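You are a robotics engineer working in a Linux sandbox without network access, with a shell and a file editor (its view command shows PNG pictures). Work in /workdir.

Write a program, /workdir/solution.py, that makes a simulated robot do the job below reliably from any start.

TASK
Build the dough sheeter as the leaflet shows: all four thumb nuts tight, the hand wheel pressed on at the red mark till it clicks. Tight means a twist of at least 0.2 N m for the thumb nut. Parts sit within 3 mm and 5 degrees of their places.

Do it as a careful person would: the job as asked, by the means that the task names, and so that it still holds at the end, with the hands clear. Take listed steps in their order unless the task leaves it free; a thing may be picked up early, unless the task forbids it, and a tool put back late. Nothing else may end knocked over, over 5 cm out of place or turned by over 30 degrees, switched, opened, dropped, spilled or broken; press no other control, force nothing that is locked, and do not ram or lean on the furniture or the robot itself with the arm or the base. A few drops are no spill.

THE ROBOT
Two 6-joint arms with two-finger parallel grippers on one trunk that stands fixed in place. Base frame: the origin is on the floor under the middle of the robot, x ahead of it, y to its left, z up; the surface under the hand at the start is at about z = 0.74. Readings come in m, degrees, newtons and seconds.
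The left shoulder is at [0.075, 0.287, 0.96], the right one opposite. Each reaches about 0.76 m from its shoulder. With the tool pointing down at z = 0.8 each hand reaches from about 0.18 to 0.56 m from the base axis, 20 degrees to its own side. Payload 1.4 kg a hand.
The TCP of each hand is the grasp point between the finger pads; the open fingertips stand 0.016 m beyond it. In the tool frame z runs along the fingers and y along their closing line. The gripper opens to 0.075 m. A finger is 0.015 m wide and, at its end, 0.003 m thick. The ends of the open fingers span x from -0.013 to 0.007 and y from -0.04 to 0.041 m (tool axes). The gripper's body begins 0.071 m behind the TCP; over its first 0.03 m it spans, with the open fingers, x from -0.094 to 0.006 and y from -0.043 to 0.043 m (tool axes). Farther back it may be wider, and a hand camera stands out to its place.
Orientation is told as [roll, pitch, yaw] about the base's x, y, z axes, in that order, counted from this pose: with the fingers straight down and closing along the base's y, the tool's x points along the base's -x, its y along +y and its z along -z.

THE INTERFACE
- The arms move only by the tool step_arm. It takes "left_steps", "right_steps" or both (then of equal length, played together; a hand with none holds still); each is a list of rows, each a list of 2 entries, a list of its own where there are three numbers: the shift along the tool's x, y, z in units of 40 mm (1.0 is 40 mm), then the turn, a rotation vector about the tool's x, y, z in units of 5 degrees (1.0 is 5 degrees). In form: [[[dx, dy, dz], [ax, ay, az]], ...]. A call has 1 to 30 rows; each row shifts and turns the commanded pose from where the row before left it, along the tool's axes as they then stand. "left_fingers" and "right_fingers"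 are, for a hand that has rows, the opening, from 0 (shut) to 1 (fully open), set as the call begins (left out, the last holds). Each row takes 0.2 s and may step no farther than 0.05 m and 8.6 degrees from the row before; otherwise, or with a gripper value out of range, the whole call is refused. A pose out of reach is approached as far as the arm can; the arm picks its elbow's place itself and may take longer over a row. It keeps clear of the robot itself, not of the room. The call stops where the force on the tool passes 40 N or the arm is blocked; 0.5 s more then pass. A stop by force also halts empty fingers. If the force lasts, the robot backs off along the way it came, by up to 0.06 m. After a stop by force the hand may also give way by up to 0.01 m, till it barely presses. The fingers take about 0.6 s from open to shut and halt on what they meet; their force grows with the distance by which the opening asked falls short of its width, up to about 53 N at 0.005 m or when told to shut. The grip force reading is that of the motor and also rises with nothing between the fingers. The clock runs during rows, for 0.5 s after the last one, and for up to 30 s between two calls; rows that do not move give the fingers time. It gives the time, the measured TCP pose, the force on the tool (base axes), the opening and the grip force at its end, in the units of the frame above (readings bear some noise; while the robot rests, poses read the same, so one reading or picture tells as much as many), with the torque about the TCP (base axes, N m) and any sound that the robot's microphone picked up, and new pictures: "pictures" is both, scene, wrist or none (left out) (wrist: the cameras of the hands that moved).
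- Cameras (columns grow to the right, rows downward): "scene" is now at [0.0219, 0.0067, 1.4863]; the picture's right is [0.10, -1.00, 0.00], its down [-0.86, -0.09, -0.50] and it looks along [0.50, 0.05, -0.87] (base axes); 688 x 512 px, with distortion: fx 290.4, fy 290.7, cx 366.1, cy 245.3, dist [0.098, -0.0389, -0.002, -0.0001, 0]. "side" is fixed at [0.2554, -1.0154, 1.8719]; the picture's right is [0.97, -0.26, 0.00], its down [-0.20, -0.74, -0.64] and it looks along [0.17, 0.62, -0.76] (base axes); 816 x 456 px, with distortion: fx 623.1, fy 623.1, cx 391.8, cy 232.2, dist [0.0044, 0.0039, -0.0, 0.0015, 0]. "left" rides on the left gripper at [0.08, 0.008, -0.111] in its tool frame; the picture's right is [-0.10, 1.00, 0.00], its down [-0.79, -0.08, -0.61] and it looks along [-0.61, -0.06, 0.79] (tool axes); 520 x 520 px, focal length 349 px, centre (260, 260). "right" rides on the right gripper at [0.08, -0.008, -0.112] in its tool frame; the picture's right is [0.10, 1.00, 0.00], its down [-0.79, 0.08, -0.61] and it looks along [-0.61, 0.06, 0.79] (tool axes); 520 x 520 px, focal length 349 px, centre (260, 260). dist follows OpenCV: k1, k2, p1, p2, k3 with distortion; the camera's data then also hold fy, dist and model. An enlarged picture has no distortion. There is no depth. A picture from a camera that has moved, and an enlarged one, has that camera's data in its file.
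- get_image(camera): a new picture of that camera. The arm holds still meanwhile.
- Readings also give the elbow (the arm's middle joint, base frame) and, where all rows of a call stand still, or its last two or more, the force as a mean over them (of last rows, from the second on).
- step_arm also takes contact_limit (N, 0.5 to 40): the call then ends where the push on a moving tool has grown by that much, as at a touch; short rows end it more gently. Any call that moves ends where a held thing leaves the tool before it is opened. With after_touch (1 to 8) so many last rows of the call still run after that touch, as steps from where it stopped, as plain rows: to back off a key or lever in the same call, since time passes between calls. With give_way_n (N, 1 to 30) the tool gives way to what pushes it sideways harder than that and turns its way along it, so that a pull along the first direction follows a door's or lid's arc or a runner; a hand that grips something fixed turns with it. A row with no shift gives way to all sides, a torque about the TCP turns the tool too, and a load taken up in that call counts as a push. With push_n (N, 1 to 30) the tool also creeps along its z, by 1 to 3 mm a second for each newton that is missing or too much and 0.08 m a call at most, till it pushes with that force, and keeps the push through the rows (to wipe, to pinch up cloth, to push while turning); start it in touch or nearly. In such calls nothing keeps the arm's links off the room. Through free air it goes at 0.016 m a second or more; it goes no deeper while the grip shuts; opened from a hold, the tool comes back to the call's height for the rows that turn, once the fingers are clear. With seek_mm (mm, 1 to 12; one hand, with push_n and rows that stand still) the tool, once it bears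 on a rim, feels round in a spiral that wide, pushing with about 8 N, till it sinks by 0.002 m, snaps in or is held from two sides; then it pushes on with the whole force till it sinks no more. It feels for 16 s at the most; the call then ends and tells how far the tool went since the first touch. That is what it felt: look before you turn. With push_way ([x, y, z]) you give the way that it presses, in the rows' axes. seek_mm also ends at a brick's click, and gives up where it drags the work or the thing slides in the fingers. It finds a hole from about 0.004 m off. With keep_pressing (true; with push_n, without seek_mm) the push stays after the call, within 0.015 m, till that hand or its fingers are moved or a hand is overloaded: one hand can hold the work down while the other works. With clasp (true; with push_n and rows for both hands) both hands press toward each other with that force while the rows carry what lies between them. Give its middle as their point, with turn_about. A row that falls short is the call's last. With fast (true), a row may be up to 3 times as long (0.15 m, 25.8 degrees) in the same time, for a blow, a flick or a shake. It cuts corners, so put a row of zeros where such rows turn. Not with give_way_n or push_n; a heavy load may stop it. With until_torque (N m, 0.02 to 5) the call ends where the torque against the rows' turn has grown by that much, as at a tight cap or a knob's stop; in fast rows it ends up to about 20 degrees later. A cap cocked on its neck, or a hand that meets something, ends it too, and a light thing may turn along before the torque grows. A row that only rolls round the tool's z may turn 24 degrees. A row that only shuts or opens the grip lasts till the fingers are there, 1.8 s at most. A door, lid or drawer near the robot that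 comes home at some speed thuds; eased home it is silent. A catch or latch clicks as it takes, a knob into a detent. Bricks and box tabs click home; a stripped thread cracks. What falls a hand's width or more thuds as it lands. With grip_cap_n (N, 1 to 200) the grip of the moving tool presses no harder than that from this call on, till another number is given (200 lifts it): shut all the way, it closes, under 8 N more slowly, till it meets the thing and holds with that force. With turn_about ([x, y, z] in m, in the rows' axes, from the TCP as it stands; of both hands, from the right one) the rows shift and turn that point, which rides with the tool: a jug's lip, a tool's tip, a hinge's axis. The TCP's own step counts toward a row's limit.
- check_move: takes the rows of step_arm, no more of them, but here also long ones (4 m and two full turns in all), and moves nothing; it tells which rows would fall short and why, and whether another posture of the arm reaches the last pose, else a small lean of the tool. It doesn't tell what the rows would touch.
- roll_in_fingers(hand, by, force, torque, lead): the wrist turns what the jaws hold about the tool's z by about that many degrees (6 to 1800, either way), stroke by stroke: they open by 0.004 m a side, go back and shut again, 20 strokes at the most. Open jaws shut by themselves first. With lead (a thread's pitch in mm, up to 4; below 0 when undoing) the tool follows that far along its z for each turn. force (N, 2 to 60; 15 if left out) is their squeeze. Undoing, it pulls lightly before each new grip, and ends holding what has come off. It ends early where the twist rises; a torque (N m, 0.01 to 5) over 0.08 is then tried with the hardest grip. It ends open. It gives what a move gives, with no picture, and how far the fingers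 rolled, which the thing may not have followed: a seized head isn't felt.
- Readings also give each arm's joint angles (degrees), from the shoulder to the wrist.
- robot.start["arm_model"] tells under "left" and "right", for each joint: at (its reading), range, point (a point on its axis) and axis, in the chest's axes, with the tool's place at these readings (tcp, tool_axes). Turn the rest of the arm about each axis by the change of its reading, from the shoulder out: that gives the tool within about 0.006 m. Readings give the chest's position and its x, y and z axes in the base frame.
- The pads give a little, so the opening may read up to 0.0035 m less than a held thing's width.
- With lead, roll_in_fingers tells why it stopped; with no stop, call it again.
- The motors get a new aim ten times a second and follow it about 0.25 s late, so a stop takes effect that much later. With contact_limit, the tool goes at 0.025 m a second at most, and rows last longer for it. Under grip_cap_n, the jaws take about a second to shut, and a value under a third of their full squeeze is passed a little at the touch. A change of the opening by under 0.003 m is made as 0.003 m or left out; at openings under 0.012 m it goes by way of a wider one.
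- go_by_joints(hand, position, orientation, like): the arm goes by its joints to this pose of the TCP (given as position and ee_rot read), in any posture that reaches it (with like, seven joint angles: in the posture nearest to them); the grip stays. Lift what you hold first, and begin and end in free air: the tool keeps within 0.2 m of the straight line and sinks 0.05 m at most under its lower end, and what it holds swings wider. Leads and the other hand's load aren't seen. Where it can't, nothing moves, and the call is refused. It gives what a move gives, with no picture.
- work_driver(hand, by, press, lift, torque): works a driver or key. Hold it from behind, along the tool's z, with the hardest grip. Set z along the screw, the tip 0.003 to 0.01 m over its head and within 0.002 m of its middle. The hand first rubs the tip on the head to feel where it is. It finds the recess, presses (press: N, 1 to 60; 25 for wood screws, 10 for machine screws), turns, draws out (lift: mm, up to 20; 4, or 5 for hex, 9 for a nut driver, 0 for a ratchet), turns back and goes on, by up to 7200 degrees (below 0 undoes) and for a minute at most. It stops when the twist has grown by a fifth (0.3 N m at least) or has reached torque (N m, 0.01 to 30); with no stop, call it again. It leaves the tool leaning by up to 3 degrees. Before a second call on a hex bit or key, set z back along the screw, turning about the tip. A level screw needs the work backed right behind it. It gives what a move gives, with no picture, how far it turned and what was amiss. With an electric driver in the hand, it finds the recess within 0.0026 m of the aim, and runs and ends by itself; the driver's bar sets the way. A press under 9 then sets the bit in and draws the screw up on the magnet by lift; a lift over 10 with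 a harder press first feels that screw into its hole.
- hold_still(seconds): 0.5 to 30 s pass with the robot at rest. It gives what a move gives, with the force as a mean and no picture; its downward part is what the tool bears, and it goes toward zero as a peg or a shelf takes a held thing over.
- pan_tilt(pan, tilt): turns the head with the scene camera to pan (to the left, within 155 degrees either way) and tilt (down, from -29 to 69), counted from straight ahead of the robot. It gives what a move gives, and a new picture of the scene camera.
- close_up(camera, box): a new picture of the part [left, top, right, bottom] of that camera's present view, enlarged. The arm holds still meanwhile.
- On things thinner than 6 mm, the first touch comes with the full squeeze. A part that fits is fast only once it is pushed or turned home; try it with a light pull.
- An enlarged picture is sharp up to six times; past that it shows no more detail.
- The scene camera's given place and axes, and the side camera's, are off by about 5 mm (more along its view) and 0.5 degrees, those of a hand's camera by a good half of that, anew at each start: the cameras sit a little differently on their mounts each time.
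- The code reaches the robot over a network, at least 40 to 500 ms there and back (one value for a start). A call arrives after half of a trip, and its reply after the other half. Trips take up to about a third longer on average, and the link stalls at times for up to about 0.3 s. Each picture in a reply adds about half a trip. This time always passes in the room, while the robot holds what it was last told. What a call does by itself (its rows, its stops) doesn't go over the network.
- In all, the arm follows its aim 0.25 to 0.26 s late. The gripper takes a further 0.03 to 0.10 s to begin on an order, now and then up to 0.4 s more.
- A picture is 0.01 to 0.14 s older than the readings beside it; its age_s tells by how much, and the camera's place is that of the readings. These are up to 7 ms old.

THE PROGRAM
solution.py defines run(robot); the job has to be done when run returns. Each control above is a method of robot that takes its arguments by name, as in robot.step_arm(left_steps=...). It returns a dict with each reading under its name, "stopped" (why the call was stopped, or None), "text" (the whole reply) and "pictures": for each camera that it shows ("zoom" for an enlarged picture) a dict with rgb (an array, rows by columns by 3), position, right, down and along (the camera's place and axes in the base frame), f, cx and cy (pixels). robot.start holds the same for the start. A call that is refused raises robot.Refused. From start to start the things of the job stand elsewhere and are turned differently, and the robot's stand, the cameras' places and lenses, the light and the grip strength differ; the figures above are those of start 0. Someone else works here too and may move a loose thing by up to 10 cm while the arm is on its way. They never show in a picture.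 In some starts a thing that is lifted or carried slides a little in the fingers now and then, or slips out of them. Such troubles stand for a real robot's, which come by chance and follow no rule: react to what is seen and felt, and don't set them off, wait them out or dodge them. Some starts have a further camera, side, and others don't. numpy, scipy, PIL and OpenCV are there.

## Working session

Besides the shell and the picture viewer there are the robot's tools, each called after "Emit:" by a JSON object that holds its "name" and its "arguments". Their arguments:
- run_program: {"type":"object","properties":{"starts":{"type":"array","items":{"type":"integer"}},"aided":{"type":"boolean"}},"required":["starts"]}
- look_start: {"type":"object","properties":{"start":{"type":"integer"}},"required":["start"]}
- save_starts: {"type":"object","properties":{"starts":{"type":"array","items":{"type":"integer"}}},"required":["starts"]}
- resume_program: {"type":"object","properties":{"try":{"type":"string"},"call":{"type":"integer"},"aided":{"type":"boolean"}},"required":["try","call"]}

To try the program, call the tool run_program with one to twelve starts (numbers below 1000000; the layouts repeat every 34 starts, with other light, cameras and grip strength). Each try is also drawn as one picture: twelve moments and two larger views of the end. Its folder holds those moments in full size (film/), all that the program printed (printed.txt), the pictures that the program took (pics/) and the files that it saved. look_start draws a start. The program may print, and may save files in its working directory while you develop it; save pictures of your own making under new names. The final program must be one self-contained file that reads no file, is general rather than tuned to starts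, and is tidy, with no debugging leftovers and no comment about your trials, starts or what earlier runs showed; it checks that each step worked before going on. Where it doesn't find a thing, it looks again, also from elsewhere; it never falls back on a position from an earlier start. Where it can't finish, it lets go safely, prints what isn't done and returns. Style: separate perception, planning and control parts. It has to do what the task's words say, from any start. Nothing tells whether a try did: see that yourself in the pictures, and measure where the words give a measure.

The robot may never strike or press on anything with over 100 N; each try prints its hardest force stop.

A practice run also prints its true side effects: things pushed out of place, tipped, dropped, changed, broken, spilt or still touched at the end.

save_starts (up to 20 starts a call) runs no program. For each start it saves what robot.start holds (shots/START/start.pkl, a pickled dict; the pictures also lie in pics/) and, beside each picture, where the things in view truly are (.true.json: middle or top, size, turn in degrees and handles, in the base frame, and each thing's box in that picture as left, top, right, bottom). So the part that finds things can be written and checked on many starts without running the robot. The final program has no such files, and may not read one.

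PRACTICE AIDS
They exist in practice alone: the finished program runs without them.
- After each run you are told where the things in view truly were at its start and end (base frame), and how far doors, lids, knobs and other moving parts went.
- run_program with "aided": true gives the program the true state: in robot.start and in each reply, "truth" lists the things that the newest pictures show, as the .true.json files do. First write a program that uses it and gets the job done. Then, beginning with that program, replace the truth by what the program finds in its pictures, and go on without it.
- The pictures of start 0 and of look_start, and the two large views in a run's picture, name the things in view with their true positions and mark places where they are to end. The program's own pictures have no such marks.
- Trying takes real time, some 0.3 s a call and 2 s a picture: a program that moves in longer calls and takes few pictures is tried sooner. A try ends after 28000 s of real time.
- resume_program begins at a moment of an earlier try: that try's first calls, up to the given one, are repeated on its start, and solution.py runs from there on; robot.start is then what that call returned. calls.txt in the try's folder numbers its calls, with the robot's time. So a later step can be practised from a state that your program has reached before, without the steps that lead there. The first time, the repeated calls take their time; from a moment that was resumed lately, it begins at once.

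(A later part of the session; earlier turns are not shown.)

```bash
cd /workdir; sed -n 262,342p src/g_plan.py
```

```text
    def crowd_costs(self, hand, poses, openings, drop=0.0, sag=0.0):
        """What it costs to have the hand so near to other things, and how far above the poses it had best stop."""
        costs, drops = np.full(len(poses), np.inf), np.zeros(len(poses))
        q = self.models[hand].joints_for(poses)[0]
        openings = np.minimum(openings, FULL_OPENING)
        for opening in np.unique(openings):
            for rows in np.array_split(np.flatnonzero(openings == opening), len(poses) // 200 + 1):
                if len(rows):
                    lifts = np.maximum(self.terrain.hand_lifts(self.models[hand], q[rows], opening, sag=sag), 0)
                    each = np.where(lifts <= drop, Terrain.MARGIN_COSTS + lifts / 0.02, np.inf)
                    costs[rows], drops[rows] = each.min(1), lifts[np.arange(len(rows)), each.argmin(1)]
        return costs, drops

    def picks(self, hand, lying):
        """For each grasp, the cost of taking the part where it lies so, and the part's pose that this goes by."""
        alike = lying @ spins(2, range(0, 360, 15) if self.part.kind == 'nut' else [0])
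        poses = alike[:, None] @ self.poses
        slope = np.abs(poses[..., 2, 1])
        costs = np.where(slope < 0.65, self.reach_costs(hand, poses, LIFT * UP, sway=1), np.inf)
        k, g = np.nonzero(np.isfinite(costs))
        costs[k, g] += self.crowd_costs(hand, poses[k, g], self.widths[g] + FINGER_GAP)[0]
        k, g = np.nonzero(np.isfinite(costs) & (slope > 0.1))
        above = frames(poses[k, g, :3, 3] + 0.025 * way_out(poses[k, g]), poses[k, g, :3, :3])
        costs[k, g] += self.crowd_costs(hand, above, self.widths[g] + FINGER_GAP)[0] + slope[k, g]
        return costs.min(0) + self.costs + self.grudges(hand), alike[costs.argmin(0)]

    def grudges(self, hand):
        """Extra costs for grasps like those that have failed on this part."""
        costs = np.zeros(len(self.poses))
        for failed in self.part.failures:
            if failed.hand == hand:
                costs += 0.5 + 2.5 * (np.abs(self.poses - failed.grasp.pose)[:, :3, :3].max((1, 2)) < 0.15)
        return costs

    def mounts(self, hand, seat):
        """For each grasp, the cost of mounting the part by it, the pose that it gets, and the height to let it go at."""
        rises = np.tan(np.abs(seat.leans) * DEG) * BEARING_EDGE.get(seat.kind, 0)
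        leaning = frames(np.outer(rises, UP), turns_about(0, seat.leans * DEG))
        goals = (self.world.base.pose @ seat.poses[:, None] @ leaning).reshape(-1, 4, 4)
        poses = goals[:, None] @ self.poses
        costs, drops = self.reach_costs(hand, poses, self.world.base.pose[:3, :3] @ seat.entry, sway=3), np.zeros(poses.shape[:2])
        costs += np.tile(0.1 * np.abs(seat.leans) + 0.004 * seat.leans ** 2, len(seat.poses))[:, None]
        costs[:, [not grasp.firm for grasp in self.grasps]] = np.inf
        k, g = np.nonzero(np.isfinite(costs))
        crowd, drops[k, g] = self.crowd_costs(hand, poses[k, g], self.widths[g] + RELEASE_GAP, seat.drop)
        costs[k, g] += crowd
        best = costs.argmin(0)
        return costs.min(0), goals[best], drops[best, np.arange(len(best))]

    def free_spots(self):
        """Poses on the table at which the part would lie clear of other things, and what each costs for its nearness to
        them and to the table's edge."""
        shape, terrain = self.part.shape, self.terrain
        places = np.array(list(itertools.product(np.arange(0.2, 0.66, 0.015), np.arange(-0.5, 0.82, 0.015), [TABLE_Z])))
        places = places[(self.world.inland(places) > 0.02) & (terrain.maps[-1][terrain.cells(places)] < TABLE_Z)]
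        spots = all_of(frames(places, np.eye(3)), spins(2, np.arange(0, 360, 22.5)))
        rim = thinned(shape.sparse_skin[shape.sparse_skin[:, 2] < shape.low[2] + 4 * MM], 150)
        corners = np.array(list(itertools.product(*zip(shape.low, shape.high))))
        rim, corners = (np.einsum('nij,kj->nki', spots[:, :3, :3], points) + spots[:, None, :3, 3] for points in (rim, corners))
        near = (terrain.maps[3:, terrain.cells(rim)] > TABLE_Z).any(2)
        costs = 0.8 * near.sum(0) + 12 * np.maximum(SAFE_INLAND - self.world.inland(spots[:, :3, 3]), 0)
        free = ~near[0] & (self.world.inland(corners).min(1) > 3 * MM)
        return spots[free], costs[free]

    def tips(self, rot):
        """By which angles the part may be tipped when it is let go, and yet fall on the face that rot gives."""
        angles = (11,) if rot[2, 2] < 1 else (11, 22, 40, 50, 58, 65) if self.part.kind in ('wheel', 'board') else (11, 22)
        return 0, *angles, *(-angle for angle in angles)

    def lays(self, rot, tips=(0,)):
        """For each grasp, the cost and the pose with which the part can be laid on the table on the face that rot gives.

        It may be let go tipped by one of the angles tips.
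        """
        kind = self.part.kind
        tipped = [(abs(tip), grounded(kind, turns_about(axis, tip * DEG) @ rot)) for tip in tips for axis in range(1 + bool(tip))]
        alike = SPOKES if kind == 'wheel' and rot[2, 2] == 1 else ALIKE[kind][::max(len(ALIKE[kind]) // 4, 1)]
        poses = all_of(np.array([pose for _, pose in tipped]), alike)
        tools, hand = poses[:, None] @ self.poses, hand_points('left', 50)
        hand = hand[(np.abs(hand[:, 1]) < 26 * MM) & (hand[:, 1] > 20 * MM) | (hand[:, 0] > 0.06)]
```

```bash
cd /workdir; cat src/h_control.py src/i_job.py
```

```text
# ======================================================================================
# Control: moving an arm to true poses
# ======================================================================================

class Setback(Exception):
    """A step did not go as planned."""


TROUBLES = (Setback, ValueError, LookupError, ArithmeticError, cv2.error)


class Link:
    """The robot's controls, with its latest readings."""

    def __init__(self, robot):
        self.robot, self.reading, self.heard = robot, robot.start, ''

    def call(self, control, **arguments):
        try:
            reply = getattr(self.robot, control)(**arguments)
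        except self.robot.Refused as refusal:
            raise Setback(f'{control} was refused: {refusal}')
        if 'left_position' in reply:
            self.reading = reply
        self.heard += str(reply.get('heard') or '')
        return reply


def rows_through(poses):
    steps = [inverse(a) @ b for a, b in zip(poses, poses[1:])]
    return [[(step[:3, 3] / 0.04).tolist(), (vector_of(step[:3, :3]) / (5 * DEG)).tolist()] for step in steps]


STILL = [[0.0, 0.0, 0.0], [0.0, 0.0, 0.0]]


class Arm:
    def __init__(self, link, hand):
        self.link, self.hand = link, hand
        self.model = ArmModel(hand)
        self.eye = HandEye(hand, self.model, link.reading)
        self.part, self.grip, self.leg, self.calibrated = None, None, None, False

    def reads(self, name):
        return self.link.reading[f'{self.hand}_{name}']

    @property
    def joints(self):
        return read_joints(self.hand, self.link.reading)

    @property
    def pose(self):
        return self.model.true_pose(self.joints, read_pose(self.hand, self.link.reading))

    @property
    def opening(self):
        return self.reads('gripper_width')

    def step(self, rows, opening=None, **options):
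        """Plays the rows; tells why they were stopped, if they were."""
        if opening is not None:
            options[self.hand + '_fingers'] = float(np.clip(opening / FULL_OPENING, 0, 1))
        for k in range(0, len(rows), 30):
            before = self.joints
            stopped = self.link.call('step_arm', **{self.hand + '_steps': rows[k:k + 30]}, **options)['stopped']
            self.model.travel(self.joints - before)
            if self.part and abs(self.opening - self.leg.grasp.width) > 5.5 * MM:
                self.part.state, self.part.pose, self.part = 'lost', self.pose @ self.grip, None
                raise Setback('the part slipped out of the fingers')
            if stopped:
                return stopped
        return None

    def follow(self, q, pace, **options):
        """Goes along finely spaced joint angles, starting and stopping gently; pace is the share of the top speed."""
        poses = arm_chain(self.hand, q).tool
        shifts, turns = np.transpose(list(map(gap_between, poses, poses[1:])))
        bends = np.abs(np.diff(q[:, 2])) * np.sqrt(unsteadiness(q[1:]))
        lengths = np.r_[0, np.cumsum(np.maximum.reduce([shifts / 0.04, turns / (7 * DEG), bends / (3 * DEG)]) + 1e-6)]
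        count = int(np.ceil(lengths[-1] / pace))
        if count > 1:
            count += 2
        speeds = np.minimum(np.minimum(np.arange(count), np.arange(count)[::-1]) + 1, 3)
        marks = np.cumsum(speeds) / speeds.sum() * lengths[-1]
        q = np.column_stack([np.interp(marks, lengths, column) for column in q.T])
        rows = rows_through([read_pose(self.hand, self.link.reading), *arm_chain(self.hand, q).tool])
        return self.step(rows + [STILL] * int(9 * np.sqrt(unsteadiness(q[-1]))), **options)

    def swing(self, waypoints, pace=0.9, **options):
        return self.follow(joint_path(waypoints, 2 * DEG), pace, **options)

    def glide(self, pose, pace=0.3, **options):
        """Takes the tool straight to a true pose."""
        start = self.pose
        twist = twist_between(start, pose)
        q, room = self.model.joints_for(np.array([nudged(start, k * twist) for k in np.linspace(0, 1, 9)]))
        if room[-1] < -0.1:
            raise Setback('a pose is out of reach')
        return self.follow(q, pace, **options)

    def settle(self, pose, within=0.8 * MM, tries=3):
        """Glides to a pose and works off what the soft joints leave over."""
        for _ in range(tries):
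            if is_near(self.pose, pose, within):
                return
            if self.glide(pose):
                raise Setback('the hand met something')

    def set_opening(self, opening, **options):
        return self.step([STILL], opening, **options)

    def nudge(self, shifts, press=None):
        """Shifts the commanded pose row by row, whatever holds the tool back; with press, bears down meanwhile."""
        axes = self.pose[:3, :3]
        options = {'push_n': press, 'push_way': (-UP @ axes).tolist()} if press else {}
        return self.step([[(shift @ axes / 0.04).tolist(), STILL[1]] for shift in shifts], **options)

    def twirl(self, poses, opening):
        """Opens or shuts the fingers, then shifts the commanded pose briskly as from one of the true poses to the next."""
        read = arm_chain(self.hand, self.model.joints_for(poses)[0]).tool
        return self.step([STILL] + rows_through(read), opening, fast=True)

    def turn_about(self, point, angle):
        """Turns the commanded pose a little about the upright through a point, and waits for the readings to settle."""
        turn = frame(point, rot_z(angle)) @ frame(-point)
        return self.step(rows_through([self.pose, turn @ self.pose]) + [STILL] * 2)


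# ======================================================================================
# Control: the moves that all steps have in common
# ======================================================================================

HEAD_PAN, HEAD_TILT = 8, 56
GRIP_SHARE, BASE_SHARE = 0.4, 0.33
LONG_PARTS = ROLLERS + ('board', 'guard')
HIDING_PLACES = [(0.14, 0, 0), (0, 0.14, 0), (0, -0.16, 0), (-0.14, 0, 0)]
SURVEY_SPOTS = list(itertools.product((0.35, 0.62), (0.58, 0.28, -0.04, -0.36)))


def parking_joints(hand):
    return np.array([87 * SIDE[hand], -7, 106, 80, 0, 0]) * DEG


class Workshop:
    """The arms and what is known of the table, with the moves that all steps have in common."""

    def __init__(self, robot):
        self.link = Link(robot)
        self.arms = {hand: Arm(self.link, hand) for hand in SIDE}
        self.models = {hand: arm.model for hand, arm in self.arms.items()}
        self.head, self.world, self.busy = HeadEye(), World(None), None

    def planner(self, part):
        return Planner(self.world, self.models, part)

    def travel(self, arm, joints, opening=None):
        load = carry(arm.grip, arm.part.shape.sparse_skin) if arm.part else None
        terrain = Terrain(self.world.standing())
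        sunk = terrain.hand_lifts(arm.model, arm.joints[None], arm.opening, load)[0, 2]
        if sunk > 0:
            self.lift(arm, sunk + np.array([15, 8, 2]) * MM)
        *low, start = low_way(arm.model, terrain, arm.joints, joints, arm.opening, load) if arm.part else [arm.joints]
        route = plan_route(arm.model, terrain, start, joints, max(arm.opening, opening or 0), load)
        if route is None:
            raise Setback('there is no clear way for the arm')
        stopped = arm.swing(low + route, 0.6 if arm.part else 0.9, opening=opening)
        if stopped:
            raise Setback(stopped)

    def is_parked(self, arm):
        return np.abs(arm.joints - parking_joints(arm.hand)).max() < 10 * DEG

    def park(self, arm):
        if not self.is_parked(arm):
            self.travel(arm, parking_joints(arm.hand))

    def clear_view(self):
        """Takes the arms from where they start to the sides, high over a table that has not been seen yet."""
        for arm in self.arms.values():
            raised = np.minimum(arm.joints + np.array([0, -12, 0, 12, 0, 0]) * DEG, JOINT_HIGH - 3 * DEG)
            arm.swing([arm.joints, raised, parking_joints(arm.hand)])

    def head_view(self, point, half):
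        picture = self.link.call('close_up', camera='scene', box=self.head.box(point, half))['pictures']['zoom']
        return self.head.view(picture, [(hand, arm.model.chain(arm.joints), arm.opening) for hand, arm in self.arms.items()])

    def survey(self, seat=None):
        """Looks over the whole table with the head and brings the world up to date; seat is the one that is being filled."""
        for arm in self.arms.values():
            self.park(arm)
        if self.head.whole is None:
            self.head.whole = View(self.link.call('pan_tilt', pan=HEAD_PAN, tilt=HEAD_TILT)['pictures']['scene'])
        survey = Survey([self.head_view((x, y, TABLE_Z), 0.3) for x, y in SURVEY_SPOTS], self.world.outline)
        first = not self.world.of_kind('base')
        motion = take_stock(self.world, survey, HeadEye.FIRST_DOUBT if first else HeadEye.DOUBT)
        if first:
            self.head.correct(motion)
        for view in survey.views:
            view.pose = inverse(motion) @ view.pose
        for part in sorted(self.world.lost(), key=lambda part: not (seat and part.kind == seat.kind)):
            self.hunt(part, survey, seat if seat and part.kind == seat.kind else None)

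    def glance(self, point, height, eyes):
        """A survey of the surroundings of a point through a hand's camera, or None where no hand gets there."""
        glance = plan_glance(self.world, self.arms, point, height, eyes)
        if glance is None:
            return None
        arm = self.use(glance.hand)
        self.travel(arm, glance.joints, FULL_OPENING)
        return Survey([self.look(arm)], self.world.outline)

    def hunt(self, part, survey, seat):
        """Looks for a lost part in the head's survey and from other places, till two of them agree on how it lies."""
        base, last = self.world.base, carry(part.pose, part.shape.middle)
        hints = [part.pose]
        if seat:
            hints += [shifted(base.pose @ seat.poses[0], share * base.pose[:3, :3] @ seat.entry) for share in np.linspace(0, 1, 12)]
        hunt = Hunt(part.kind, last, [other.body for other in self.world.standing()], hints)
        hunt.look_through(survey)
        spots = [last] * 2 + list(carry(base.pose, HIDING_PLACES))
        height = max(base.at[2] + 0.11, last[2] - 0.01) + 0.06 * (part.kind in LONG_PARTS)
        for spot in spots:
            for point in ([hunt.middle(hunt.lead().pose)] if hunt.lead() else []) + [np.r_[spot[:2], TABLE_Z + 0.02]]:
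                seen = self.glance(point, max(height, point[2] + 0.07), [other.eye for other in hunt.surveys])
                if seen:
                    hunt.look_through(seen)
                    break
            if hunt.found():
                break
        if hunt.lead():
            part.come_to_rest(hunt.lead().pose)
        if seat and seated_pose(base, seat, part) is not None:
            part.pose, part.state = seated_pose(base, seat, part), 'mounted'

    def picture(self, arm):
        reply = self.link.call('get_image', camera=arm.hand)
        return dict(self.link.reading, pictures=reply['pictures'])

    def look(self, arm, focus=None, reading=None, slip=SMALL_SLIP, touching=False):
        """Takes a picture with a hand's camera, and of a long part over the base with the head's too, and learns from it.

        A held part that is touching the assembly is only sought near its last place in the fingers.
        The view that it gives tells how well each part, and the assembly as a whole, was borne out.
        """
        view = arm.eye.view(reading or self.picture(arm))
        arm.eye.hide_hand(view)
        standing, assembly = self.world.standing(), [part.body for part in self.world.assembly()]

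        def held():
            return [(arm.part.shape, view.pose @ inverse(arm.eye.mount) @ arm.grip)] if arm.part else []

        def weigh(views):
            view.shares[arm.part], grip = arm.eye.weigh_grip(views, arm.part, arm.grip, assembly, slip, not touching)
            if view.shares[arm.part] > GRIP_SHARE:
                arm.grip = grip

        if arm.part:
            weigh([view])
        arm.eye.locate(view, standing, held(), focus)
        view.base_share = view.share(assembly, held(), 2.5)
        if focus and focus.state == 'loose' and view.shares.get(focus, 0) < 0.7:
            look_around(view, focus, [part.body for part in self.world.standing(but=focus) if part.kind != 'cradle'])
        if arm.part and arm.part.kind in LONG_PARTS and np.linalg.norm((held()[0][1] - self.world.base.pose)[:2, 3]) < 0.08:
            second = self.head_view(held()[0][1][:3, 3], 0.21)
            if place_camera(second, standing, held(), HeadEye.DOUBT):
                arm.eye.locate_by(view, second, held()[0], assembly)
                weigh([view, second])
                view.base_share = max(view.base_share, second.share(assembly, held(), 2.5))
        return view

    def calibrate(self, arm):
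        """Looks at the table from several postures, to learn the errors of the arm and of its camera's mount."""
        side, readings = SIDE[arm.hand], []
        for x, y, z, yaw, tilt in ((0.40, 0.30, 0.96, -10, 8), (0.44, 0.16, 0.96, -70, 15), (0.46, 0.36, 0.94, 55, 20)):
            pose = frame((x, side * y + 0.08 * (side < 0), z), tool_turned(side * yaw * DEG, tilt * DEG))
            self.travel(arm, arm.model.joints_for(pose)[0], FULL_OPENING)
            readings.append(self.picture(arm))
        arm.eye.calibrate(readings)
        for reading in readings:
            arm.model.travel(np.ones(6))
            self.look(arm, reading=reading)
        arm.calibrated = True

    def use(self, hand):
        """The arm of that side, ready for work, with the other one out of its way."""
        for other in self.arms.values():
            if other.hand != hand:
                self.park(other)
        if not self.arms[hand].calibrated:
            self.calibrate(self.arms[hand])
        self.busy = hand
        return self.arms[hand]

    def hover(self, arm, pose, heights, opening=None):
        """Brings the tool over a pose, at the first of the heights that the arm reaches with some room."""
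        q, room = arm.model.joints_for(np.array([shifted(pose, height * UP) for height in heights]))
        self.travel(arm, q[np.argmax(np.minimum(room, 0.3))], opening)

    def lift(self, arm, heights=(0.05, 0.035, 0.025, 0.015), way=UP):
        """Raises the tool by the first of the heights that the arm reaches; at full stretch it also draws it in."""
        inward = unit((arm_root(arm.hand) - arm.pose[:3, 3]) * (1, 1, 0))
        poses = np.array([shifted(arm.pose, height * way + pull * inward) for pull in (0, 4 * MM, 10 * MM, 25 * MM) for height in heights])
        target = poses[np.argmax(np.minimum(arm.model.joints_for(poses)[1], 0.05))]
        for _ in range(4):
            stopped = arm.glide(target)
            if stopped:
                raise Setback(stopped)
            if arm.pose[2, 3] > target[2, 3] - 8 * MM:
                return

    def come_upon(self, arm, part, place, opening):
        """Brings the tool down to a place in the part's frame, by sight; gives False where the part is not as planned."""
        planned = part.pose
        way = way_out(planned @ place) if opening else UP
        self.hover(arm, shifted(planned @ place, 0.025 * way), (0.045, 0.025, 0.01), opening)
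        for height in (0.025, 0.012, 0) if way[2] < 0.99 else (0.016, 0):
            if self.look(arm, part).shares.get(part, 0) < FOUND_SHARE:
                part.state = 'lost'
                raise Setback('the part is not where it was')
            shift, turn = gap_between(planned, part.pose)
            if shift > 6 * MM or turn > 6 * DEG:
                return False
            arm.glide(shifted(part.pose @ place, height * way), 0.3 if height else 0.2)
        arm.settle(part.pose @ place, 0.7 * MM, 2)
        return True

    def take(self, arm, part, leg):
        """Grips the part as planned; gives False where it has to be planned anew."""
        grasp = inverse(part.pose) @ leg.lying @ leg.grasp.pose
        if not self.come_upon(arm, part, grasp, min(leg.grasp.width + FINGER_GAP, FULL_OPENING)):
            return False
        if gap_between(arm.pose, part.pose @ grasp)[0] > 4 * MM:
            raise Setback('the hand does not get to the part')
        arm.set_opening(0)
        if not -4.5 * MM < arm.opening - leg.grasp.width < 2 * MM:
            raise Setback('the grip closed on something else')
        lying = part.pose @ grasp @ inverse(leg.grasp.pose)
        arm.part, arm.leg, arm.grip, part.state = part, leg._replace(lying=lying), inverse(arm.pose) @ lying, 'held'
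        arm.grip[1, 3] = inverse(leg.grasp.pose)[1, 3]
        return True

    def pick_up(self, arm):
        self.lift(arm)
        arm.model.loosen(1.5)
        if self.look(arm, slip=FRESH_SLIP).shares[arm.part] < GRIP_SHARE:
            raise Setback('the part does not sit right in the hand')

    def let_go(self, arm, pose, state, gap=RELEASE_GAP):
        part, arm.part = arm.part, None
        part.pose, part.state = pose, state
        arm.set_opening(arm.opening + gap + 1.5 * MM)
        arm.model.loosen(1.5)

    def align(self, arm, pose, within=0.6 * MM, tries=4):
        """Brings the held part to a pose, by sight."""
        for k in range(tries):
            view = self.look(arm, slip=FRESH_SLIP if k == 0 else SMALL_SLIP)
            if view.base_share < BASE_SHARE:
                arm.model.loosen(5)
                view = self.look(arm, slip=FRESH_SLIP)
            if view.base_share < BASE_SHARE:
                raise Setback('the base is not where it was')
            if view.shares[arm.part] < GRIP_SHARE:
                raise Setback('the part does not sit right in the hand')
            shift, turn = gap_between(arm.pose @ arm.grip, pose)
            if shift < 1.3 * within and turn < within / 0.06:
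                return
            arm.settle(pose @ inverse(arm.grip), within)

    def put_down(self, arm, spot):
        self.hover(arm, spot @ inverse(arm.grip), (LIFT, 0.025))
        self.look(arm, slip=FRESH_SLIP)
        arm.glide(shifted(spot, 6 * MM * UP) @ inverse(arm.grip), contact_limit=20)
        self.look(arm)
        arm.glide(spot @ inverse(arm.grip), 0.1, contact_limit=15)
        part, pose = arm.part, arm.pose @ arm.grip
        on_table = carry(spot, part.shape.skin)[:, 2].min() < TABLE_Z + 1.5 * MM
        rest = nearest_rest(part.kind, pose)[2] if on_table else nudged(spot, twist_between(spot, pose) * (1, 1, 0, 0, 0, 1))
        topples = gap_between(pose, rest)[1] > 30 * DEG
        self.let_go(arm, rest, 'lost' if topples else 'loose', FINGER_GAP)
        if topples:
            self.lift(arm, (0.085, 0.07, 0.05, 0.03), -unit(arm.pose[:3, 2] * (1, 1, 0.5)))
        self.lift(arm)
        if topples:
            self.survey()

    def lay_aside(self, arm):
        """Lays the held part back where it lay, else on a free spot, else on whatever is under the hand."""
        part = arm.part
        free = Planner(self.world, self.models, part, grasps=[arm.leg.grasp]).resting_place(arm.hand)
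        for spot in [arm.leg.lying] * (not part.askew) + [free] * (free is not None):
            try:
                self.lift(arm)
                return self.put_down(arm, spot)
            except Setback:
                if arm.part is None:
                    raise
        height = carry(arm.pose @ arm.grip, part.shape.sparse_skin)[:, 2].min() - TABLE_Z
        try:
            arm.glide(shifted(arm.pose, -height * UP), 0.15, contact_limit=10)
        finally:
            if arm.part:
                self.let_go(arm, arm.pose @ arm.grip, 'lost', FINGER_GAP)
        self.lift(arm)

    def drag(self, part, pull):
        """Draws a part over the table with the shut fingers."""
        arm, planned = self.use(pull.hand), part.pose
        if not self.come_upon(arm, part, inverse(part.pose) @ shifted(pull.start, 2 * MM * UP), 0):
            return
        steps = [1.3 * MM] * 12 + [4 * MM] * int(round(np.linalg.norm(pull.way) / (4 * MM)) - 3)
        stopped = arm.nudge(np.zeros((8, 3)), pull.press) or arm.nudge(np.outer(steps, unit(pull.way)), pull.press)
        part.pose = part.pose @ inverse(planned) @ pull.goal
        self.lift(arm)
        arm.model.loosen(3)
        if stopped or part.askew or self.look(arm, part).shares.get(part, 0) < FOUND_SHARE:
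            part.state = 'lost'
            self.survey()
```

```bash
cd /workdir; python3 dev/build.py; wc -l solution.py; cp solution.py /tmp/final_v10.py; cat dev/build.py; cat dev/main_dev.py; cat dev/harness.py
```

```text
2838 solution.py
import glob
open('/workdir/solution.py','w').write(''.join(open(f).read() for f in sorted(glob.glob('/workdir/src/*.py'))))
import sys
sys.path.insert(0,'/workdir/dev')
from harness import *
def run(robot):
    STRESSED=[[0.2917, 0.2652, 1.0229], [0.2971, 0.1532, 1.0231], [0.2967, 0.1527, 1.0234], [0.258, 0.0911, 1.0232]]
    start=int(os.getcwd().split('start')[-1].split('/')[0]) if 'start' in os.getcwd() else -1
    log('START',start,os.getcwd())
    if (start%34 in (14,17,3,0) if start>=0 else any(np.allclose(robot.start['left_position'],p,atol=1e-3) for p in STRESSED)):
        rng=np.random.default_rng(abs(start)); wi=Job.work_in
        def work_in(self,arm,goal,way,meets,stop):
            k=arm.part.kind; sg=rng.choice([-1,1]); a=rng.uniform(0,6.28)
            if k in('guard','board'): e=frame((0,sg*1.2*MM,0),rot_z(rng.choice([-1,1])*(0.7 if k=='guard' else 1.3)*DEG))
            elif k in ROLLERS: e=frame((sg*2*MM,0,0)) if stop>0 else np.eye(4)
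            elif k=='wheel' or rng.random()<0.5: e=np.eye(4)
            else: e=frame((1.5*MM*np.cos(a),1.5*MM*np.sin(a),0))
            log('STRESS',k,tw(twist_between(np.eye(4),e)))
            return wi(self,arm,goal@e,way,meets,stop)
        Job.work_in=work_in
    w=Job(robot); w.prepare()
    pickle.dump((w.world.outline,[(p.kind,p.pose) for p in w.world.parts]),open('world.pkl','wb'))
    play(w)
import os
os.environ['OMP_NUM_THREADS']=os.environ['OPENBLAS_NUM_THREADS']='1'
from core import *
import core, traceback
cv2.setNumThreads(1)
LOG=open('log.txt','a',buffering=1); N=dict(calls=0,looks=0)
TRUTH=[]
def log(*a): print(*a,file=LOG)
def f(v,k=1,n=1): return '['+' '.join('%.*f'%(n,x*k) for x in np.ravel(v))+']'
def tw(t): return f(t[:3],1e3)+f(t[3:],1/DEG)
SEEN={}
def watch(T):
    for name in {t['name'] for t in T}:
        new=[t for t in T if t['name']==name]; old=SEEN.setdefault(name,[]); left=list(range(len(old))); rest=[]
        for t in new:
            k=min(left,key=lambda k:np.linalg.norm(np.subtract(old[k]['centre'],t['centre'])),default=None)
            if k is not None and np.linalg.norm(np.subtract(old[k]['centre'],t['centre']))<0.0025: left.remove(k)
            else: rest.append(t)
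        for t in rest:
            k=min(left,key=lambda k:np.linalg.norm(np.subtract(old[k]['centre'],t['centre'])),default=None)
            if k is None or len(old)<KIT.get(KIND.get(name),1): old.append(t); continue
            left.remove(k); w=N.get('job'); held=w and any(a.part and a.part.kind==KIND.get(name) for a in w.arms.values())
            if not held: log('   MOVED',name,f(old[k]['centre'],1e3,0),'->',f(t['centre'],1e3,0),'yaw',old[k]['yaw'],t['yaw'],'tilt',t.get('tilt'))
            old[k]=t
_call=Link.call
def call(self,control,**a):
    t0=time.time()
    try: r=_call(self,control,**a)
    except Setback as e: log('REFUSED',e); raise
    N['calls']+=1
    if r.get('truth') and control=='get_image': TRUTH[:]=r['truth']
    if r.get('truth') and control=='close_up':
        for t in r['truth']: TRUTH[:]=[u for u in TRUTH if u['name']!=t['name'] or np.linalg.norm(np.subtract(u['centre'],t['centre']))>0.004]+[t]
    if r.get('truth'): watch(r['truth'])
    if control not in('get_image','close_up','pan_tilt'):
        h=a.get('hand') or ('right' if 'right_steps' in a else 'left'); o=' '.join('%s=%s'%('f' if 'fingers' in k else k,round(v*75,1) if 'fingers' in k else v) for k,v in a.items() if 'steps' not in k and v is not None and k!='push_way')
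        log('  #%d %.0fs(%.0f) %s n%d'%(N['calls'],r['time_s'],time.time()-t0,h[0],len(a.get(h+'_steps',()))),f(r[h+'_position'],1e3),f(r[h+'_ee_rot']),'F',f(r[h+'_wrist_force'],1,0),'T',f(r[h+'_torque'],1,2),'w%.1f g%.0f'%(r[h+'_gripper_width']*1e3,r[h+'_grasp_force']),o or '',r['stopped'] or '',
            {k:v for k,v in r.items() if not k.startswith(('left_','right_','chest','head','stopped','left joints','right joints')) and k not in('stopped','text','time_s','pictures','truth')} or '')
        open('texts.txt','a').write('#%d %s\n'%(N['calls'],r['text']))
    return r
Link.call=call
_glide=Arm.glide
def glide(self,pose,*a,**k):
    t0=twist_between(self.pose,pose); r=_glide(self,pose,*a,**k); log('     glide',tw(t0),'left',tw(twist_between(self.pose,pose))); return r
Arm.glide=glide
_look=Workshop.look
def look(self,arm,focus=None,*a,**k):
    N['job']=self; p0=arm.pose; g0=arm.grip; f0=focus.pose if focus else None
    v=_look(self,arm,focus,*a,**k); N['looks']+=1
    s='  look%d %s ok%d tool%s'%(N['looks'],arm.hand[0],N.pop('learnt',0),tw(twist_between(p0,arm.pose)))
    if arm.part: s+=' grip%.2f%s'%(v.shares[arm.part],tw(twist_between(g0,arm.grip)))
    if focus: s+=' focus%.2f%s'%(v.shares.get(focus,-1),tw(twist_between(f0,focus.pose)))
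    P=arm.part or focus or N.get('last')
    if P is not None and TRUTH and not isinstance(P,dict):
        c=carry(arm.pose@arm.grip if arm.part else P.pose,(P.shape.low+P.shape.high)/2)
        T=[t for t in TRUTH if KIND.get(t['name'])==P.kind]
        if T: t=min(T,key=lambda t:np.linalg.norm(t['centre']-c)); s+=' EST-TRUE%s ray%s'%(f(c-t['centre'],1e3),f(unit(c-v.pose[:3,3]),1,2))+(' tilt%s'%t['tilt'] if t.get('tilt') else '')
    N['last']=P
    if P is not None and not arm.part and not focus: s+=' last%.2f'%v.shares.get(P,-1)
    s+=' B%.2f'%v.base_share
    log(s,'low:',' '.join('%s%.2f'%(p.kind[:3],x) for p,x in v.shares.items() if x<0.5))
    B=[p.body for p in self.world.standing()]; H=[(arm.part.shape,v.pose@inverse(arm.eye.mount)@arm.grip)] if arm.part else []
    im=draw(v,B,H); im=draw(v,H,(),im=im,col=(255,0,255)) if H else im
    os.makedirs('ov',exist_ok=True); cv2.imwrite('ov/%03d.jpg'%N['looks'],im[...,::-1])
    if N.get('second'):
        u=N.pop('second'); im=draw(u,B,H); im=draw(u,H,B,im=im,col=(255,0,255)); im[cv2.resize(u.blind.astype(np.uint8),None,fx=2,fy=2)>0]//=2; cv2.imwrite('ov/h%03d.jpg'%N['looks'],im[...,::-1])
    return v
Workshop.look=look
_hv=Workshop.head_view
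def hv(self,p,half):
    v=_hv(self,p,half)
    if half<0.25: N['second']=v
    return v
Workshop.head_view=hv
_lt=Hunt.look_through
def lt(self,survey):
    t0=time.time(); N['hunts']=N.get('hunts',0)+1
    if len(self.surveys)==0: self.tag=N['hunts']; self.hints=[g.pose for g in self.guesses]
    _lt(self,survey)
    T=[t for t in TRUTH if KIND.get(t['name'])==self.kind]
    def near(g):
        if not T: return ''
        c=self.middle(g.pose); t=min(T,key=lambda t:np.linalg.norm(t['centre']-c)); return ' EST-TRUE%s tilt%s'%(f(c-t['centre'],1e3),t.get('tilt'))
    log('  HUNT%d %s views%d %.0fs found%d'%(self.tag,self.kind,len(self.surveys),time.time()-t0,self.found()))
    for g in self.guesses[:3]: log('     %s%.0f'%('*' if g is self.lead() else ' ',g.score),f(g.shares,1,2),f(self.middle(g.pose),1e3,0),'up',f(g.pose[2,:3],1,2),near(g))
    pickle.dump(dict(kind=self.kind,last=self.last,known=[([k for k in SHAPES if SHAPES[k] is s][0],p) for s,p in self.known],hints=self.hints,outline=survey.outline,truth=T,
        surveys=[[dict(jpg=cv2.imencode('.png',v.rgb)[1],f=v.f,centre=v.centre,pose=v.pose,blind=np.packbits(v.blind)) for v in s.views] for s in self.surveys]),open('hunt%02d.pkl'%self.tag,'wb'))
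Hunt.look_through=lt
_learn=ArmModel.learn
def learn(self,q,expected,seen,cov):
    w=N['job']; a=w.arms[self.hand]
    if not N.get('byhead'):
      with open('looks.pkl','ab') as fh: pickle.dump((self.hand,q,expected,seen,cov,a.part.kind if a.part else None,a.eye.mount,self.chain(q).tool,N['looks']+1),fh)
    _learn(self,q,expected,seen,cov); N['learnt']=N.get('learnt',0)+1
ArmModel.learn=learn
_lb=HandEye.locate_by
def lb(self,view,second,body,others):
    p0=view.pose; N['byhead']=1; pivot=frame(body[1][:3,3]); ray=unit((pivot-second.pose)[:3,3])
    free=fit_edges([second],[body],others,pivot,[.003]*3+[.015]*3,spreads=(8,4,2,1.3)); d=(free.motion@pivot-pivot)[:3,3]
    _lb(self,view,second,body,others); N['byhead']=0; m=view.pose@inverse(p0)
    log('     head',tw(twist_between(pivot,m@pivot)),'free',f(d,1e3),'along %.1f'%(d@ray*1e3),'share %.2f'%second.share([(body[0],free.motion@body[1])],others),'hand B%.2f'%view.base_share,'c%.1f'%(self.model.errors[23]*1e3))
HandEye.locate_by=lb
def traced(name):
    C=Workshop if hasattr(Workshop,name) else Job; fn=getattr(C,name)
    def g(self,*a,**k):
        log(name.upper(),*[x.hand if isinstance(x,Arm) else x.kind+f(x.at,1e3,0) if isinstance(x,Part) else x.name if isinstance(x,Seat) else 'cost%.1f drop%.0f final%d grasp%s'%(x.cost,x.drop*1e3,x.final,f(x.grasp.pose[:3,3],1e3,0)+f(x.grasp.pose[:3,2],1,2)) if isinstance(x,Leg) else 'pull %s cost%.1f %dN way%s z%s'%(x.hand,x.cost,x.press,f(x.way,1e3,0),f(x.start[:3,2],1,2)) if isinstance(x,Pull) else '' for x in a])
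        try: return fn(self,*a,**k)
        except Setback as e: log('SETBACK in',name,e); raise
        except Exception as e: log('SETBACK EXC',traceback.format_exc()); raise
    setattr(C,name,g)
for n in ('take','put_down','lower_onto','complete','calibrate','drag','screw_down','press_on','withdraw','survey','hunt','check_seated','free','peck_around','ease','lay_aside'):
    if hasattr(Job,n): traced(n)
def save(w,tag):
    st=dict(outline=w.world.outline,parts=[(p.kind,p.pose,p.state) for p in w.world.parts],N={k:v for k,v in N.items() if k not in('last','job','second')},head=w.head,
        arms={h:(a.model.errors,a.model.covariance,a.eye.told,a.eye.mount,a.calibrated,w.world.parts.index(a.part) if a.part else None,a.grip) for h,a in w.arms.items()},legs={h:a.leg and (tuple(a.leg._replace(grasp=tuple(a.leg.grasp)))) for h,a in w.arms.items()})
    st['head']=(w.head.whole.__dict__,w.head.error); pickle.dump(st,open('ck_%s.pkl'%tag,'wb')); log('CHECKPOINT',tag,'call',N['calls'])
def load(robot,path):
    st=pickle.load(open(path,'rb')); N.update(st['N'])
    s0=pickle.load(open('/workdir/shots/0/start.pkl','rb'))
    class R0: start=s0
    w=Job(R0); w.link.robot=robot
    w.link.reading=robot.start if 'left_position' in robot.start else None
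    if w.link.reading is None: w.link.call('hold_still',seconds=0.5)
    w.world.outline=st['outline']; w.head.whole=View.__new__(View); w.head.whole.__dict__,w.head.error=st['head']
    for k,p,s in st['parts']: w.world.add(k,p).state=s
    for h,a in w.arms.items():
        a.model.errors,a.model.covariance,a.eye.told,a.eye.mount,a.calibrated,i,a.grip=st['arms'][h]; a.part=None if i is None else w.world.parts[i]
        if len(a.model.errors)==23: a.model.errors=np.r_[a.model.errors,0]; a.model.covariance=block_diag(a.model.covariance,0.003**2)
        l=st.get('legs',{}).get(h)
        if l: a.leg=Leg(*l); a.leg=a.leg._replace(grasp=Grasp(*a.leg.grasp))
    return w
def snap(w,name,at=None,half=0.16):
    whole=View(w.link.call('get_image',camera='scene')['pictures']['scene']); at=w.world.base.at+[0,0,.05] if at is None else at
    hf=half*whole.f/0.8*whole.size/whole.size[0]*1.3; m=whole.project(at)
    z=w.link.call('close_up',camera='scene',box=[int(v) for v in np.r_[m-hf,m+hf]])['pictures']['zoom']; cv2.imwrite(name+'.jpg',z['rgb'][...,::-1])

_survey=Workshop.survey
def survey(self,*a):
    _survey(self,*a); log('WORLD missing',self.world.unseen(),[(p.kind[:3],p.state[0],f(p.at,1e3,0)) for p in self.world.parts if p.state!='mounted'])
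Workshop.survey=survey
def play(w,first=0,last=18):
    t0=time.time()
    for i,st in list(enumerate(leaflet_steps()))[first:last]:
        save(w,i)
        if not w.complete(st): print('FAILED',i,st.name); break
    else: save(w,i+1); print('ALL DONE')
    try: w.withdraw()
    except Setback as e: print('withdraw',e)
    snap(w,'end'); print('calls',N['calls'],'real %.0f s'%(time.time()-t0))
```

```bash
cd /workdir; grep -n -E "SETBACK|HUNT |COMPLETE|DRAG|FREE|PECK|EASE|LAY|PUT|STRESS|left the tool" runs/040_start3/log.txt | cut -c1-150 | sed -n 1,90p
```

```text
7:COMPLETE lower bearing block away from the red mark
31:PUT_DOWN right 
66:STRESS block [0.1 1.5 0.0][0.0 0.0 0.0]
95:COMPLETE lower bearing block at the red mark
113:STRESS block [0.0 0.0 0.0][0.0 0.0 0.0]
147:COMPLETE plain roller
167:STRESS plain [-2.0 0.0 0.0][0.0 0.0 0.0]
212:PECK_AROUND left  
222:STRESS plain [0.0 0.0 0.0][0.0 0.0 0.0]
264:COMPLETE far dough board
281:PUT_DOWN left 
309:STRESS board [0.0 1.2 0.0][0.0 0.0 1.3]
330:PECK_AROUND left  
376:COMPLETE near dough board
395:PUT_DOWN right 
422:STRESS board [0.0 -1.2 0.0][0.0 0.0 -1.3]
451:PECK_AROUND right  
486:PECK_AROUND right  
500:COMPLETE gap spacer away from the red mark
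517:STRESS spacer [-1.3 -0.8 0.0][0.0 0.0 0.0]
548:COMPLETE gap spacer at the red mark
566:STRESS spacer [0.0 0.0 0.0][0.0 0.0 0.0]
600:COMPLETE upper bearing block away from the red mark
617:PUT_DOWN right 
648:STRESS block [0.0 0.0 0.0][0.0 0.0 0.0]
674:SETBACK in check_seated the part is not in its seat
675:SETBACK in lower_onto the part is not in its seat
678:HUNT block[472 167 796]  upper bearing block away from the red mark
690:EASE block[472 166 808] upper bearing block away from the red mark 
712:SETBACK in check_seated the part is not in its seat
713:SETBACK in ease the part is not in its seat
716:HUNT block[472 167 796]  upper bearing block away from the red mark
728:EASE block[473 166 808] upper bearing block away from the red mark 
750:SETBACK in check_seated the part is not in its seat
751:SETBACK in ease the part is not in its seat
754:HUNT block[472 167 796]  upper bearing block away from the red mark
766:EASE block[473 166 808] upper bearing block away from the red mark 
792:SETBACK in check_seated the part is not in its seat
793:SETBACK in ease the part is not in its seat
796:HUNT block[472 167 796]  upper bearing block away from the red mark
808:EASE block[473 166 808] upper bearing block away from the red mark 
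837:SETBACK in check_seated the part is not in its seat
838:SETBACK in ease the part is not in its seat
841:HUNT block[472 167 796]  upper bearing block away from the red mark
853:EASE block[472 166 808] upper bearing block away from the red mark 
879:SETBACK in check_seated the part is not in its seat
880:SETBACK in ease the part is not in its seat
883:HUNT block[472 167 796]  upper bearing block away from the red mark
895:EASE block[472 166 808] upper bearing block away from the red mark 
920:SETBACK in check_seated the part is not in its seat
921:SETBACK in ease the part is not in its seat
924:HUNT block[472 167 796]  upper bearing block away from the red mark
936:EASE block[472 166 808] upper bearing block away from the red mark 
961:COMPLETE upper bearing block at the red mark
982:STRESS block [1.5 0.0 0.0][0.0 0.0 0.0]
1008:COMPLETE drive roller
1028:STRESS drive [2.0 0.0 0.0][0.0 0.0 0.0]
1059:STRESS drive [0.0 0.0 0.0][0.0 0.0 0.0]
1071:COMPLETE clamp bar away from the red mark
1090:PUT_DOWN right 
1117:STRESS clamp [-1.5 0.3 0.0][0.0 0.0 0.0]
1138:COMPLETE clamp bar at the red mark
1156:STRESS clamp [1.5 0.3 0.0][0.0 0.0 0.0]
1185:COMPLETE roller guard
1205:STRESS guard [0.0 1.2 0.0][0.0 0.0 -0.7]
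1220:PECK_AROUND left  
1234:PECK_AROUND left  
1277:PECK_AROUND left  
1299:COMPLETE thumb nut 1
1318:STRESS nut [0.0 0.0 0.0][0.0 0.0 0.0]
1326:PECK_AROUND left  
1394:COMPLETE thumb nut 2
1414:STRESS nut [0.0 0.0 0.0][0.0 0.0 0.0]
1508:COMPLETE thumb nut 3
1527:STRESS nut [0.0 0.0 0.0][0.0 0.0 0.0]
1609:COMPLETE thumb nut 4
1629:STRESS nut [0.7 -1.3 0.0][0.0 0.0 0.0]
1644:PECK_AROUND left  
1717:COMPLETE hand wheel
1718:FREE wheel[762 -209 740] hand wheel
1719:DRAG wheel[762 -209 740] pull right cost1.3 3N way[-92 -38 0] z[0.76 0.10 -0.64]
1760:STRESS wheel [0.0 0.0 0.0][0.0 0.0 0.0]
```

```bash
cd /workdir; cat src/b_parts.py
```

```text
# ======================================================================================
# The kit: shapes (long side along x, foot at z = 0) and places on the base
# ======================================================================================

CORNERS = list(itertools.product((-1, 1), (-1, 1)))
ROLLERS = ('plain', 'drive')
PLATE_TOP = 12
STUD_X, STUD_Y, STUD_TOP = 28, 105, 128
POST_X, POST_Y, POST_TOP, PIN_TOP = 56, 55, 52, 60


def base_shape():
    shape = Shape(3).box(-89.6, 89.6, -129.5, 129.5, 0, 10.5).box(-87, 87, -127, 127, 0, PLATE_TOP, False)
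    shape.rectangle(-82, -50, -125.5, -93.5, PLATE_TOP)
    shape.spacing = 1.5 * MM
    for a, b in CORNERS:
        shape.cylinder((a * POST_X, b * POST_Y, PLATE_TOP), 11, POST_TOP - PLATE_TOP - 0.3, rings=(1,))
        shape.cylinder((a * POST_X, b * POST_Y, POST_TOP), 3.9, PIN_TOP - POST_TOP - 2, rings=())
        shape.cylinder((a * STUD_X, b * STUD_Y, PLATE_TOP), 5, 108 - PLATE_TOP, rings=())
        shape.cylinder((a * STUD_X, b * STUD_Y, 109), 4, STUD_TOP - 110, rings=())
        shape.ring((a * STUD_X, b * STUD_Y, STUD_TOP), 3)
    return shape


def block_shape():
    shape = Shape(1.5).box(-40, 40, -12, 12, 0, 21, False).rectangle(-40, 40, -12, 12, 0)
    for a in (-1, 1):
        shape.box(*sorted((a * 7.8, a * 40)), -12, 12, 0, 36, False).ring((a * STUD_X, 0, 36), 5.2).ring((a * STUD_X, 0, 0), 5.4)
        shape.loop([(a * 8.2, -12, 36), (a * 40, -12, 36), (a * 40, 12, 36), (a * 8.2, 12, 36)])
        shape.line((-4, a * 12, 21), (4, a * 12, 21))
        for b in (-12, 12):
            shape.line((a * 40, b, 0), (a * 40, b, 36)).line((a * 7.8, b, 26), (a * 7.8, b, 34)).line((a * 4, b, 21), (a * 7.5, b, 24.5))
    return shape


def bar_shape(height):
    shape = Shape(1.5).box(-39.8, 39.8, -11.8, 11.8, 0.25, height - 0.25)
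    for x, z in itertools.product((-STUD_X, STUD_X), (0, height)):
        shape.ring((x, 0, z), 5.4)
    return shape


def board_shape():
    shape = Shape(2).box(-85, 85, -29, 29, 0, 8, False).rectangle(-85, 85, -29, 29, 0.3)
    for a in (-1, 1):
        lip = sorted((a * 85, a * 77.2))
        shape.box(*lip, -29, 29, 8, 18, False).rectangle(*lip, -29, 29, 17.7)
        shape.ring((a * POST_Y, 0, 7.9), 4.4).ring((a * POST_Y, 0, 0.1), 4.4)
        shape.line((a * 77.2, -29, 8), (a * 77.2, 29, 8)).line((-77, a * 29, 7.8), (77, a * 29, 7.8))
        for b in (-29, 29):
            shape.line((a * 85, b, 0), (a * 85, b, 18))
    return shape


def guard_shape():
    shape = Shape(2.5).box(-120, 120, -42, 42, 0.2, 3.8).box(-44.3, 44.3, -7.9, 7.9, 4, 27)
    for a, b in CORNERS:
        shape.ring((a * STUD_Y, b * STUD_X, 4), 5.3).ring((a * STUD_Y, b * STUD_X, 0), 5.3)
    return shape


def nut_shape():
    return Shape(1.5).cylinder((0, 0, 4), 13.1, 10).cylinder((0, 0, 0), 8.3, 4, rings=(0,)).ring((0, 0, 14), 4).ring((0, 0, 0), 4.2)


def roller_shape(driven):
    """A roller's origin lies on its axis; the red collar is at +x."""
    shape = Shape(2.5).cylinder((-90.5, 0, 0), 20, 181, 0).cylinder((-120.5, 0, 0), 6.9, 30, 0, rings=(0,))
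    shape.cylinder((90.5, 0, 0), 6.9, 30, 0, rings=() if driven else (1,))
    if driven:
        shape.cylinder((120.5, 0, 0), 10.8, 9, 0).cylinder((129.5, 0, 0), 6.9, 19.5, 0, rings=(1,))
    return shape


def wheel_shape():
    shape = Shape(2).ring((0, 0, 10.6), 49.1).ring((0, 0, 2), 49.9).ring((0, 0, 10.6), 39).ring((0, 0, 2), 39)
    shape.cylinder((0, 0, 0), 13.5, 25.3, rings=(1,)).cylinder((44, 0, 16), 8.2, 27, rings=(1,))
    for k, side in itertools.product(range(3), (-4.5, 4.5)):
        shape.line(rot_z(k * 120 * DEG) @ (15, side, 8.3), rot_z(k * 120 * DEG) @ (38, side, 8.3))
    shape.box(0, 40, -4.4, 4.4, 1, 8.2, False)
    return shape.hoop(44.5, 5.2, 1, 11)


def cradle_shape():
    shape = Shape(3).box(-60, 60, -64, 64, 0, 6, False)
    for y in (-61, -18, 18, 61):
        shape.box(-60, 60, y - 3, y + 3, 0, 14, False)
    return shape


def leaflet_shape():
    """The leaflet's face; it stands on its -x edge and leans back."""
    return Shape(6).box(0, 298, -210, 210, -3, 0, False).rectangle(0, 298, -210, 210, 0)


LEAFLET_LEAN = frame((0, 0, 2 * MM), rot_y(-60 * DEG))
SHAPES = {'base': base_shape(), 'cradle': cradle_shape(), 'block': block_shape(), 'spacer': bar_shape(8), 'clamp': bar_shape(16),
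          'board': board_shape(), 'guard': guard_shape(), 'nut': nut_shape(), 'wheel': wheel_shape(),
          'plain': roller_shape(False), 'drive': roller_shape(True), 'leaflet': leaflet_shape()}


def all_of(first, second):
    return (first[:, None] @ second).reshape(-1, 4, 4)


# The poses in which a part looks and serves the same.
EITHER_END, ANY_ROLL = spins(2, (0, 180)), spins(0, range(0, 360, 6))
ALIKE = {'block': EITHER_END, 'board': EITHER_END, 'guard': EITHER_END, 'wheel': spins(2, (0,)), 'nut': spins(2, range(0, 360, 6)),
         'plain': all_of(EITHER_END, ANY_ROLL), 'drive': ANY_ROLL,
         **{bar: all_of(EITHER_END, frame(SHAPES[bar].middle) @ spins(0, (0, 180)) @ frame(-SHAPES[bar].middle)) for bar in ('spacer', 'clamp')}}

# The ways in which a part can lie on the table: how many quarter turns each is from upright, and the part's rotation then.
ON_SIDE, ON_END, UPSIDE_DOWN = rot_x(90 * DEG), rot_y(90 * DEG), rot_x(180 * DEG)
FACES = {kind: [(0, np.eye(3))] for kind in ALIKE}
FACES['block'] += [(1, ON_SIDE), (1, ON_END), (2, UPSIDE_DOWN)]
FACES['spacer'] += [(1, ON_END), (2, ON_SIDE)]
FACES['clamp'] += [(1, ON_END), (2, ON_SIDE)]
FACES['nut'] += [(1, ON_SIDE), (2, UPSIDE_DOWN)]
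FACES['board'] += [(1, ON_SIDE), (2, UPSIDE_DOWN)]
FACES['wheel'] += [(2, rot_y(-20 * DEG) @ UPSIDE_DOWN)]
SPOKES = spins(2, (0, 120, 240))


def grounded(kind, rot, place=(0, 0), height=0.0):
    """The pose of a part so rotated that touches the level of height, with its middle over a place."""
    shape = SHAPES[kind]
    return frame(np.r_[place - (rot @ shape.middle)[:2], height - (shape.skin @ rot[2]).min()], rot)


def nearest_rest(kind, pose):
    """For a part in any pose: the quarter turns of the face that is most downward, the like pose that goes by that
    face, and the pose that the part takes when it is laid flat on the table on that face."""
    alike, ups = pose @ ALIKE[kind], np.array([rot[2] for _, rot in FACES[kind]])
    k, face = np.unravel_index(np.argmax(alike[:, 2, :3] @ ups.T), (len(alike), len(ups)))
    rot = alike[k, :3, :3]
    level = turn_between(rot @ ups[face], UP) @ rot
    return FACES[kind][face][0], alike[k], grounded(kind, level, carry(pose, SHAPES[kind].middle)[:2], TABLE_Z)
```

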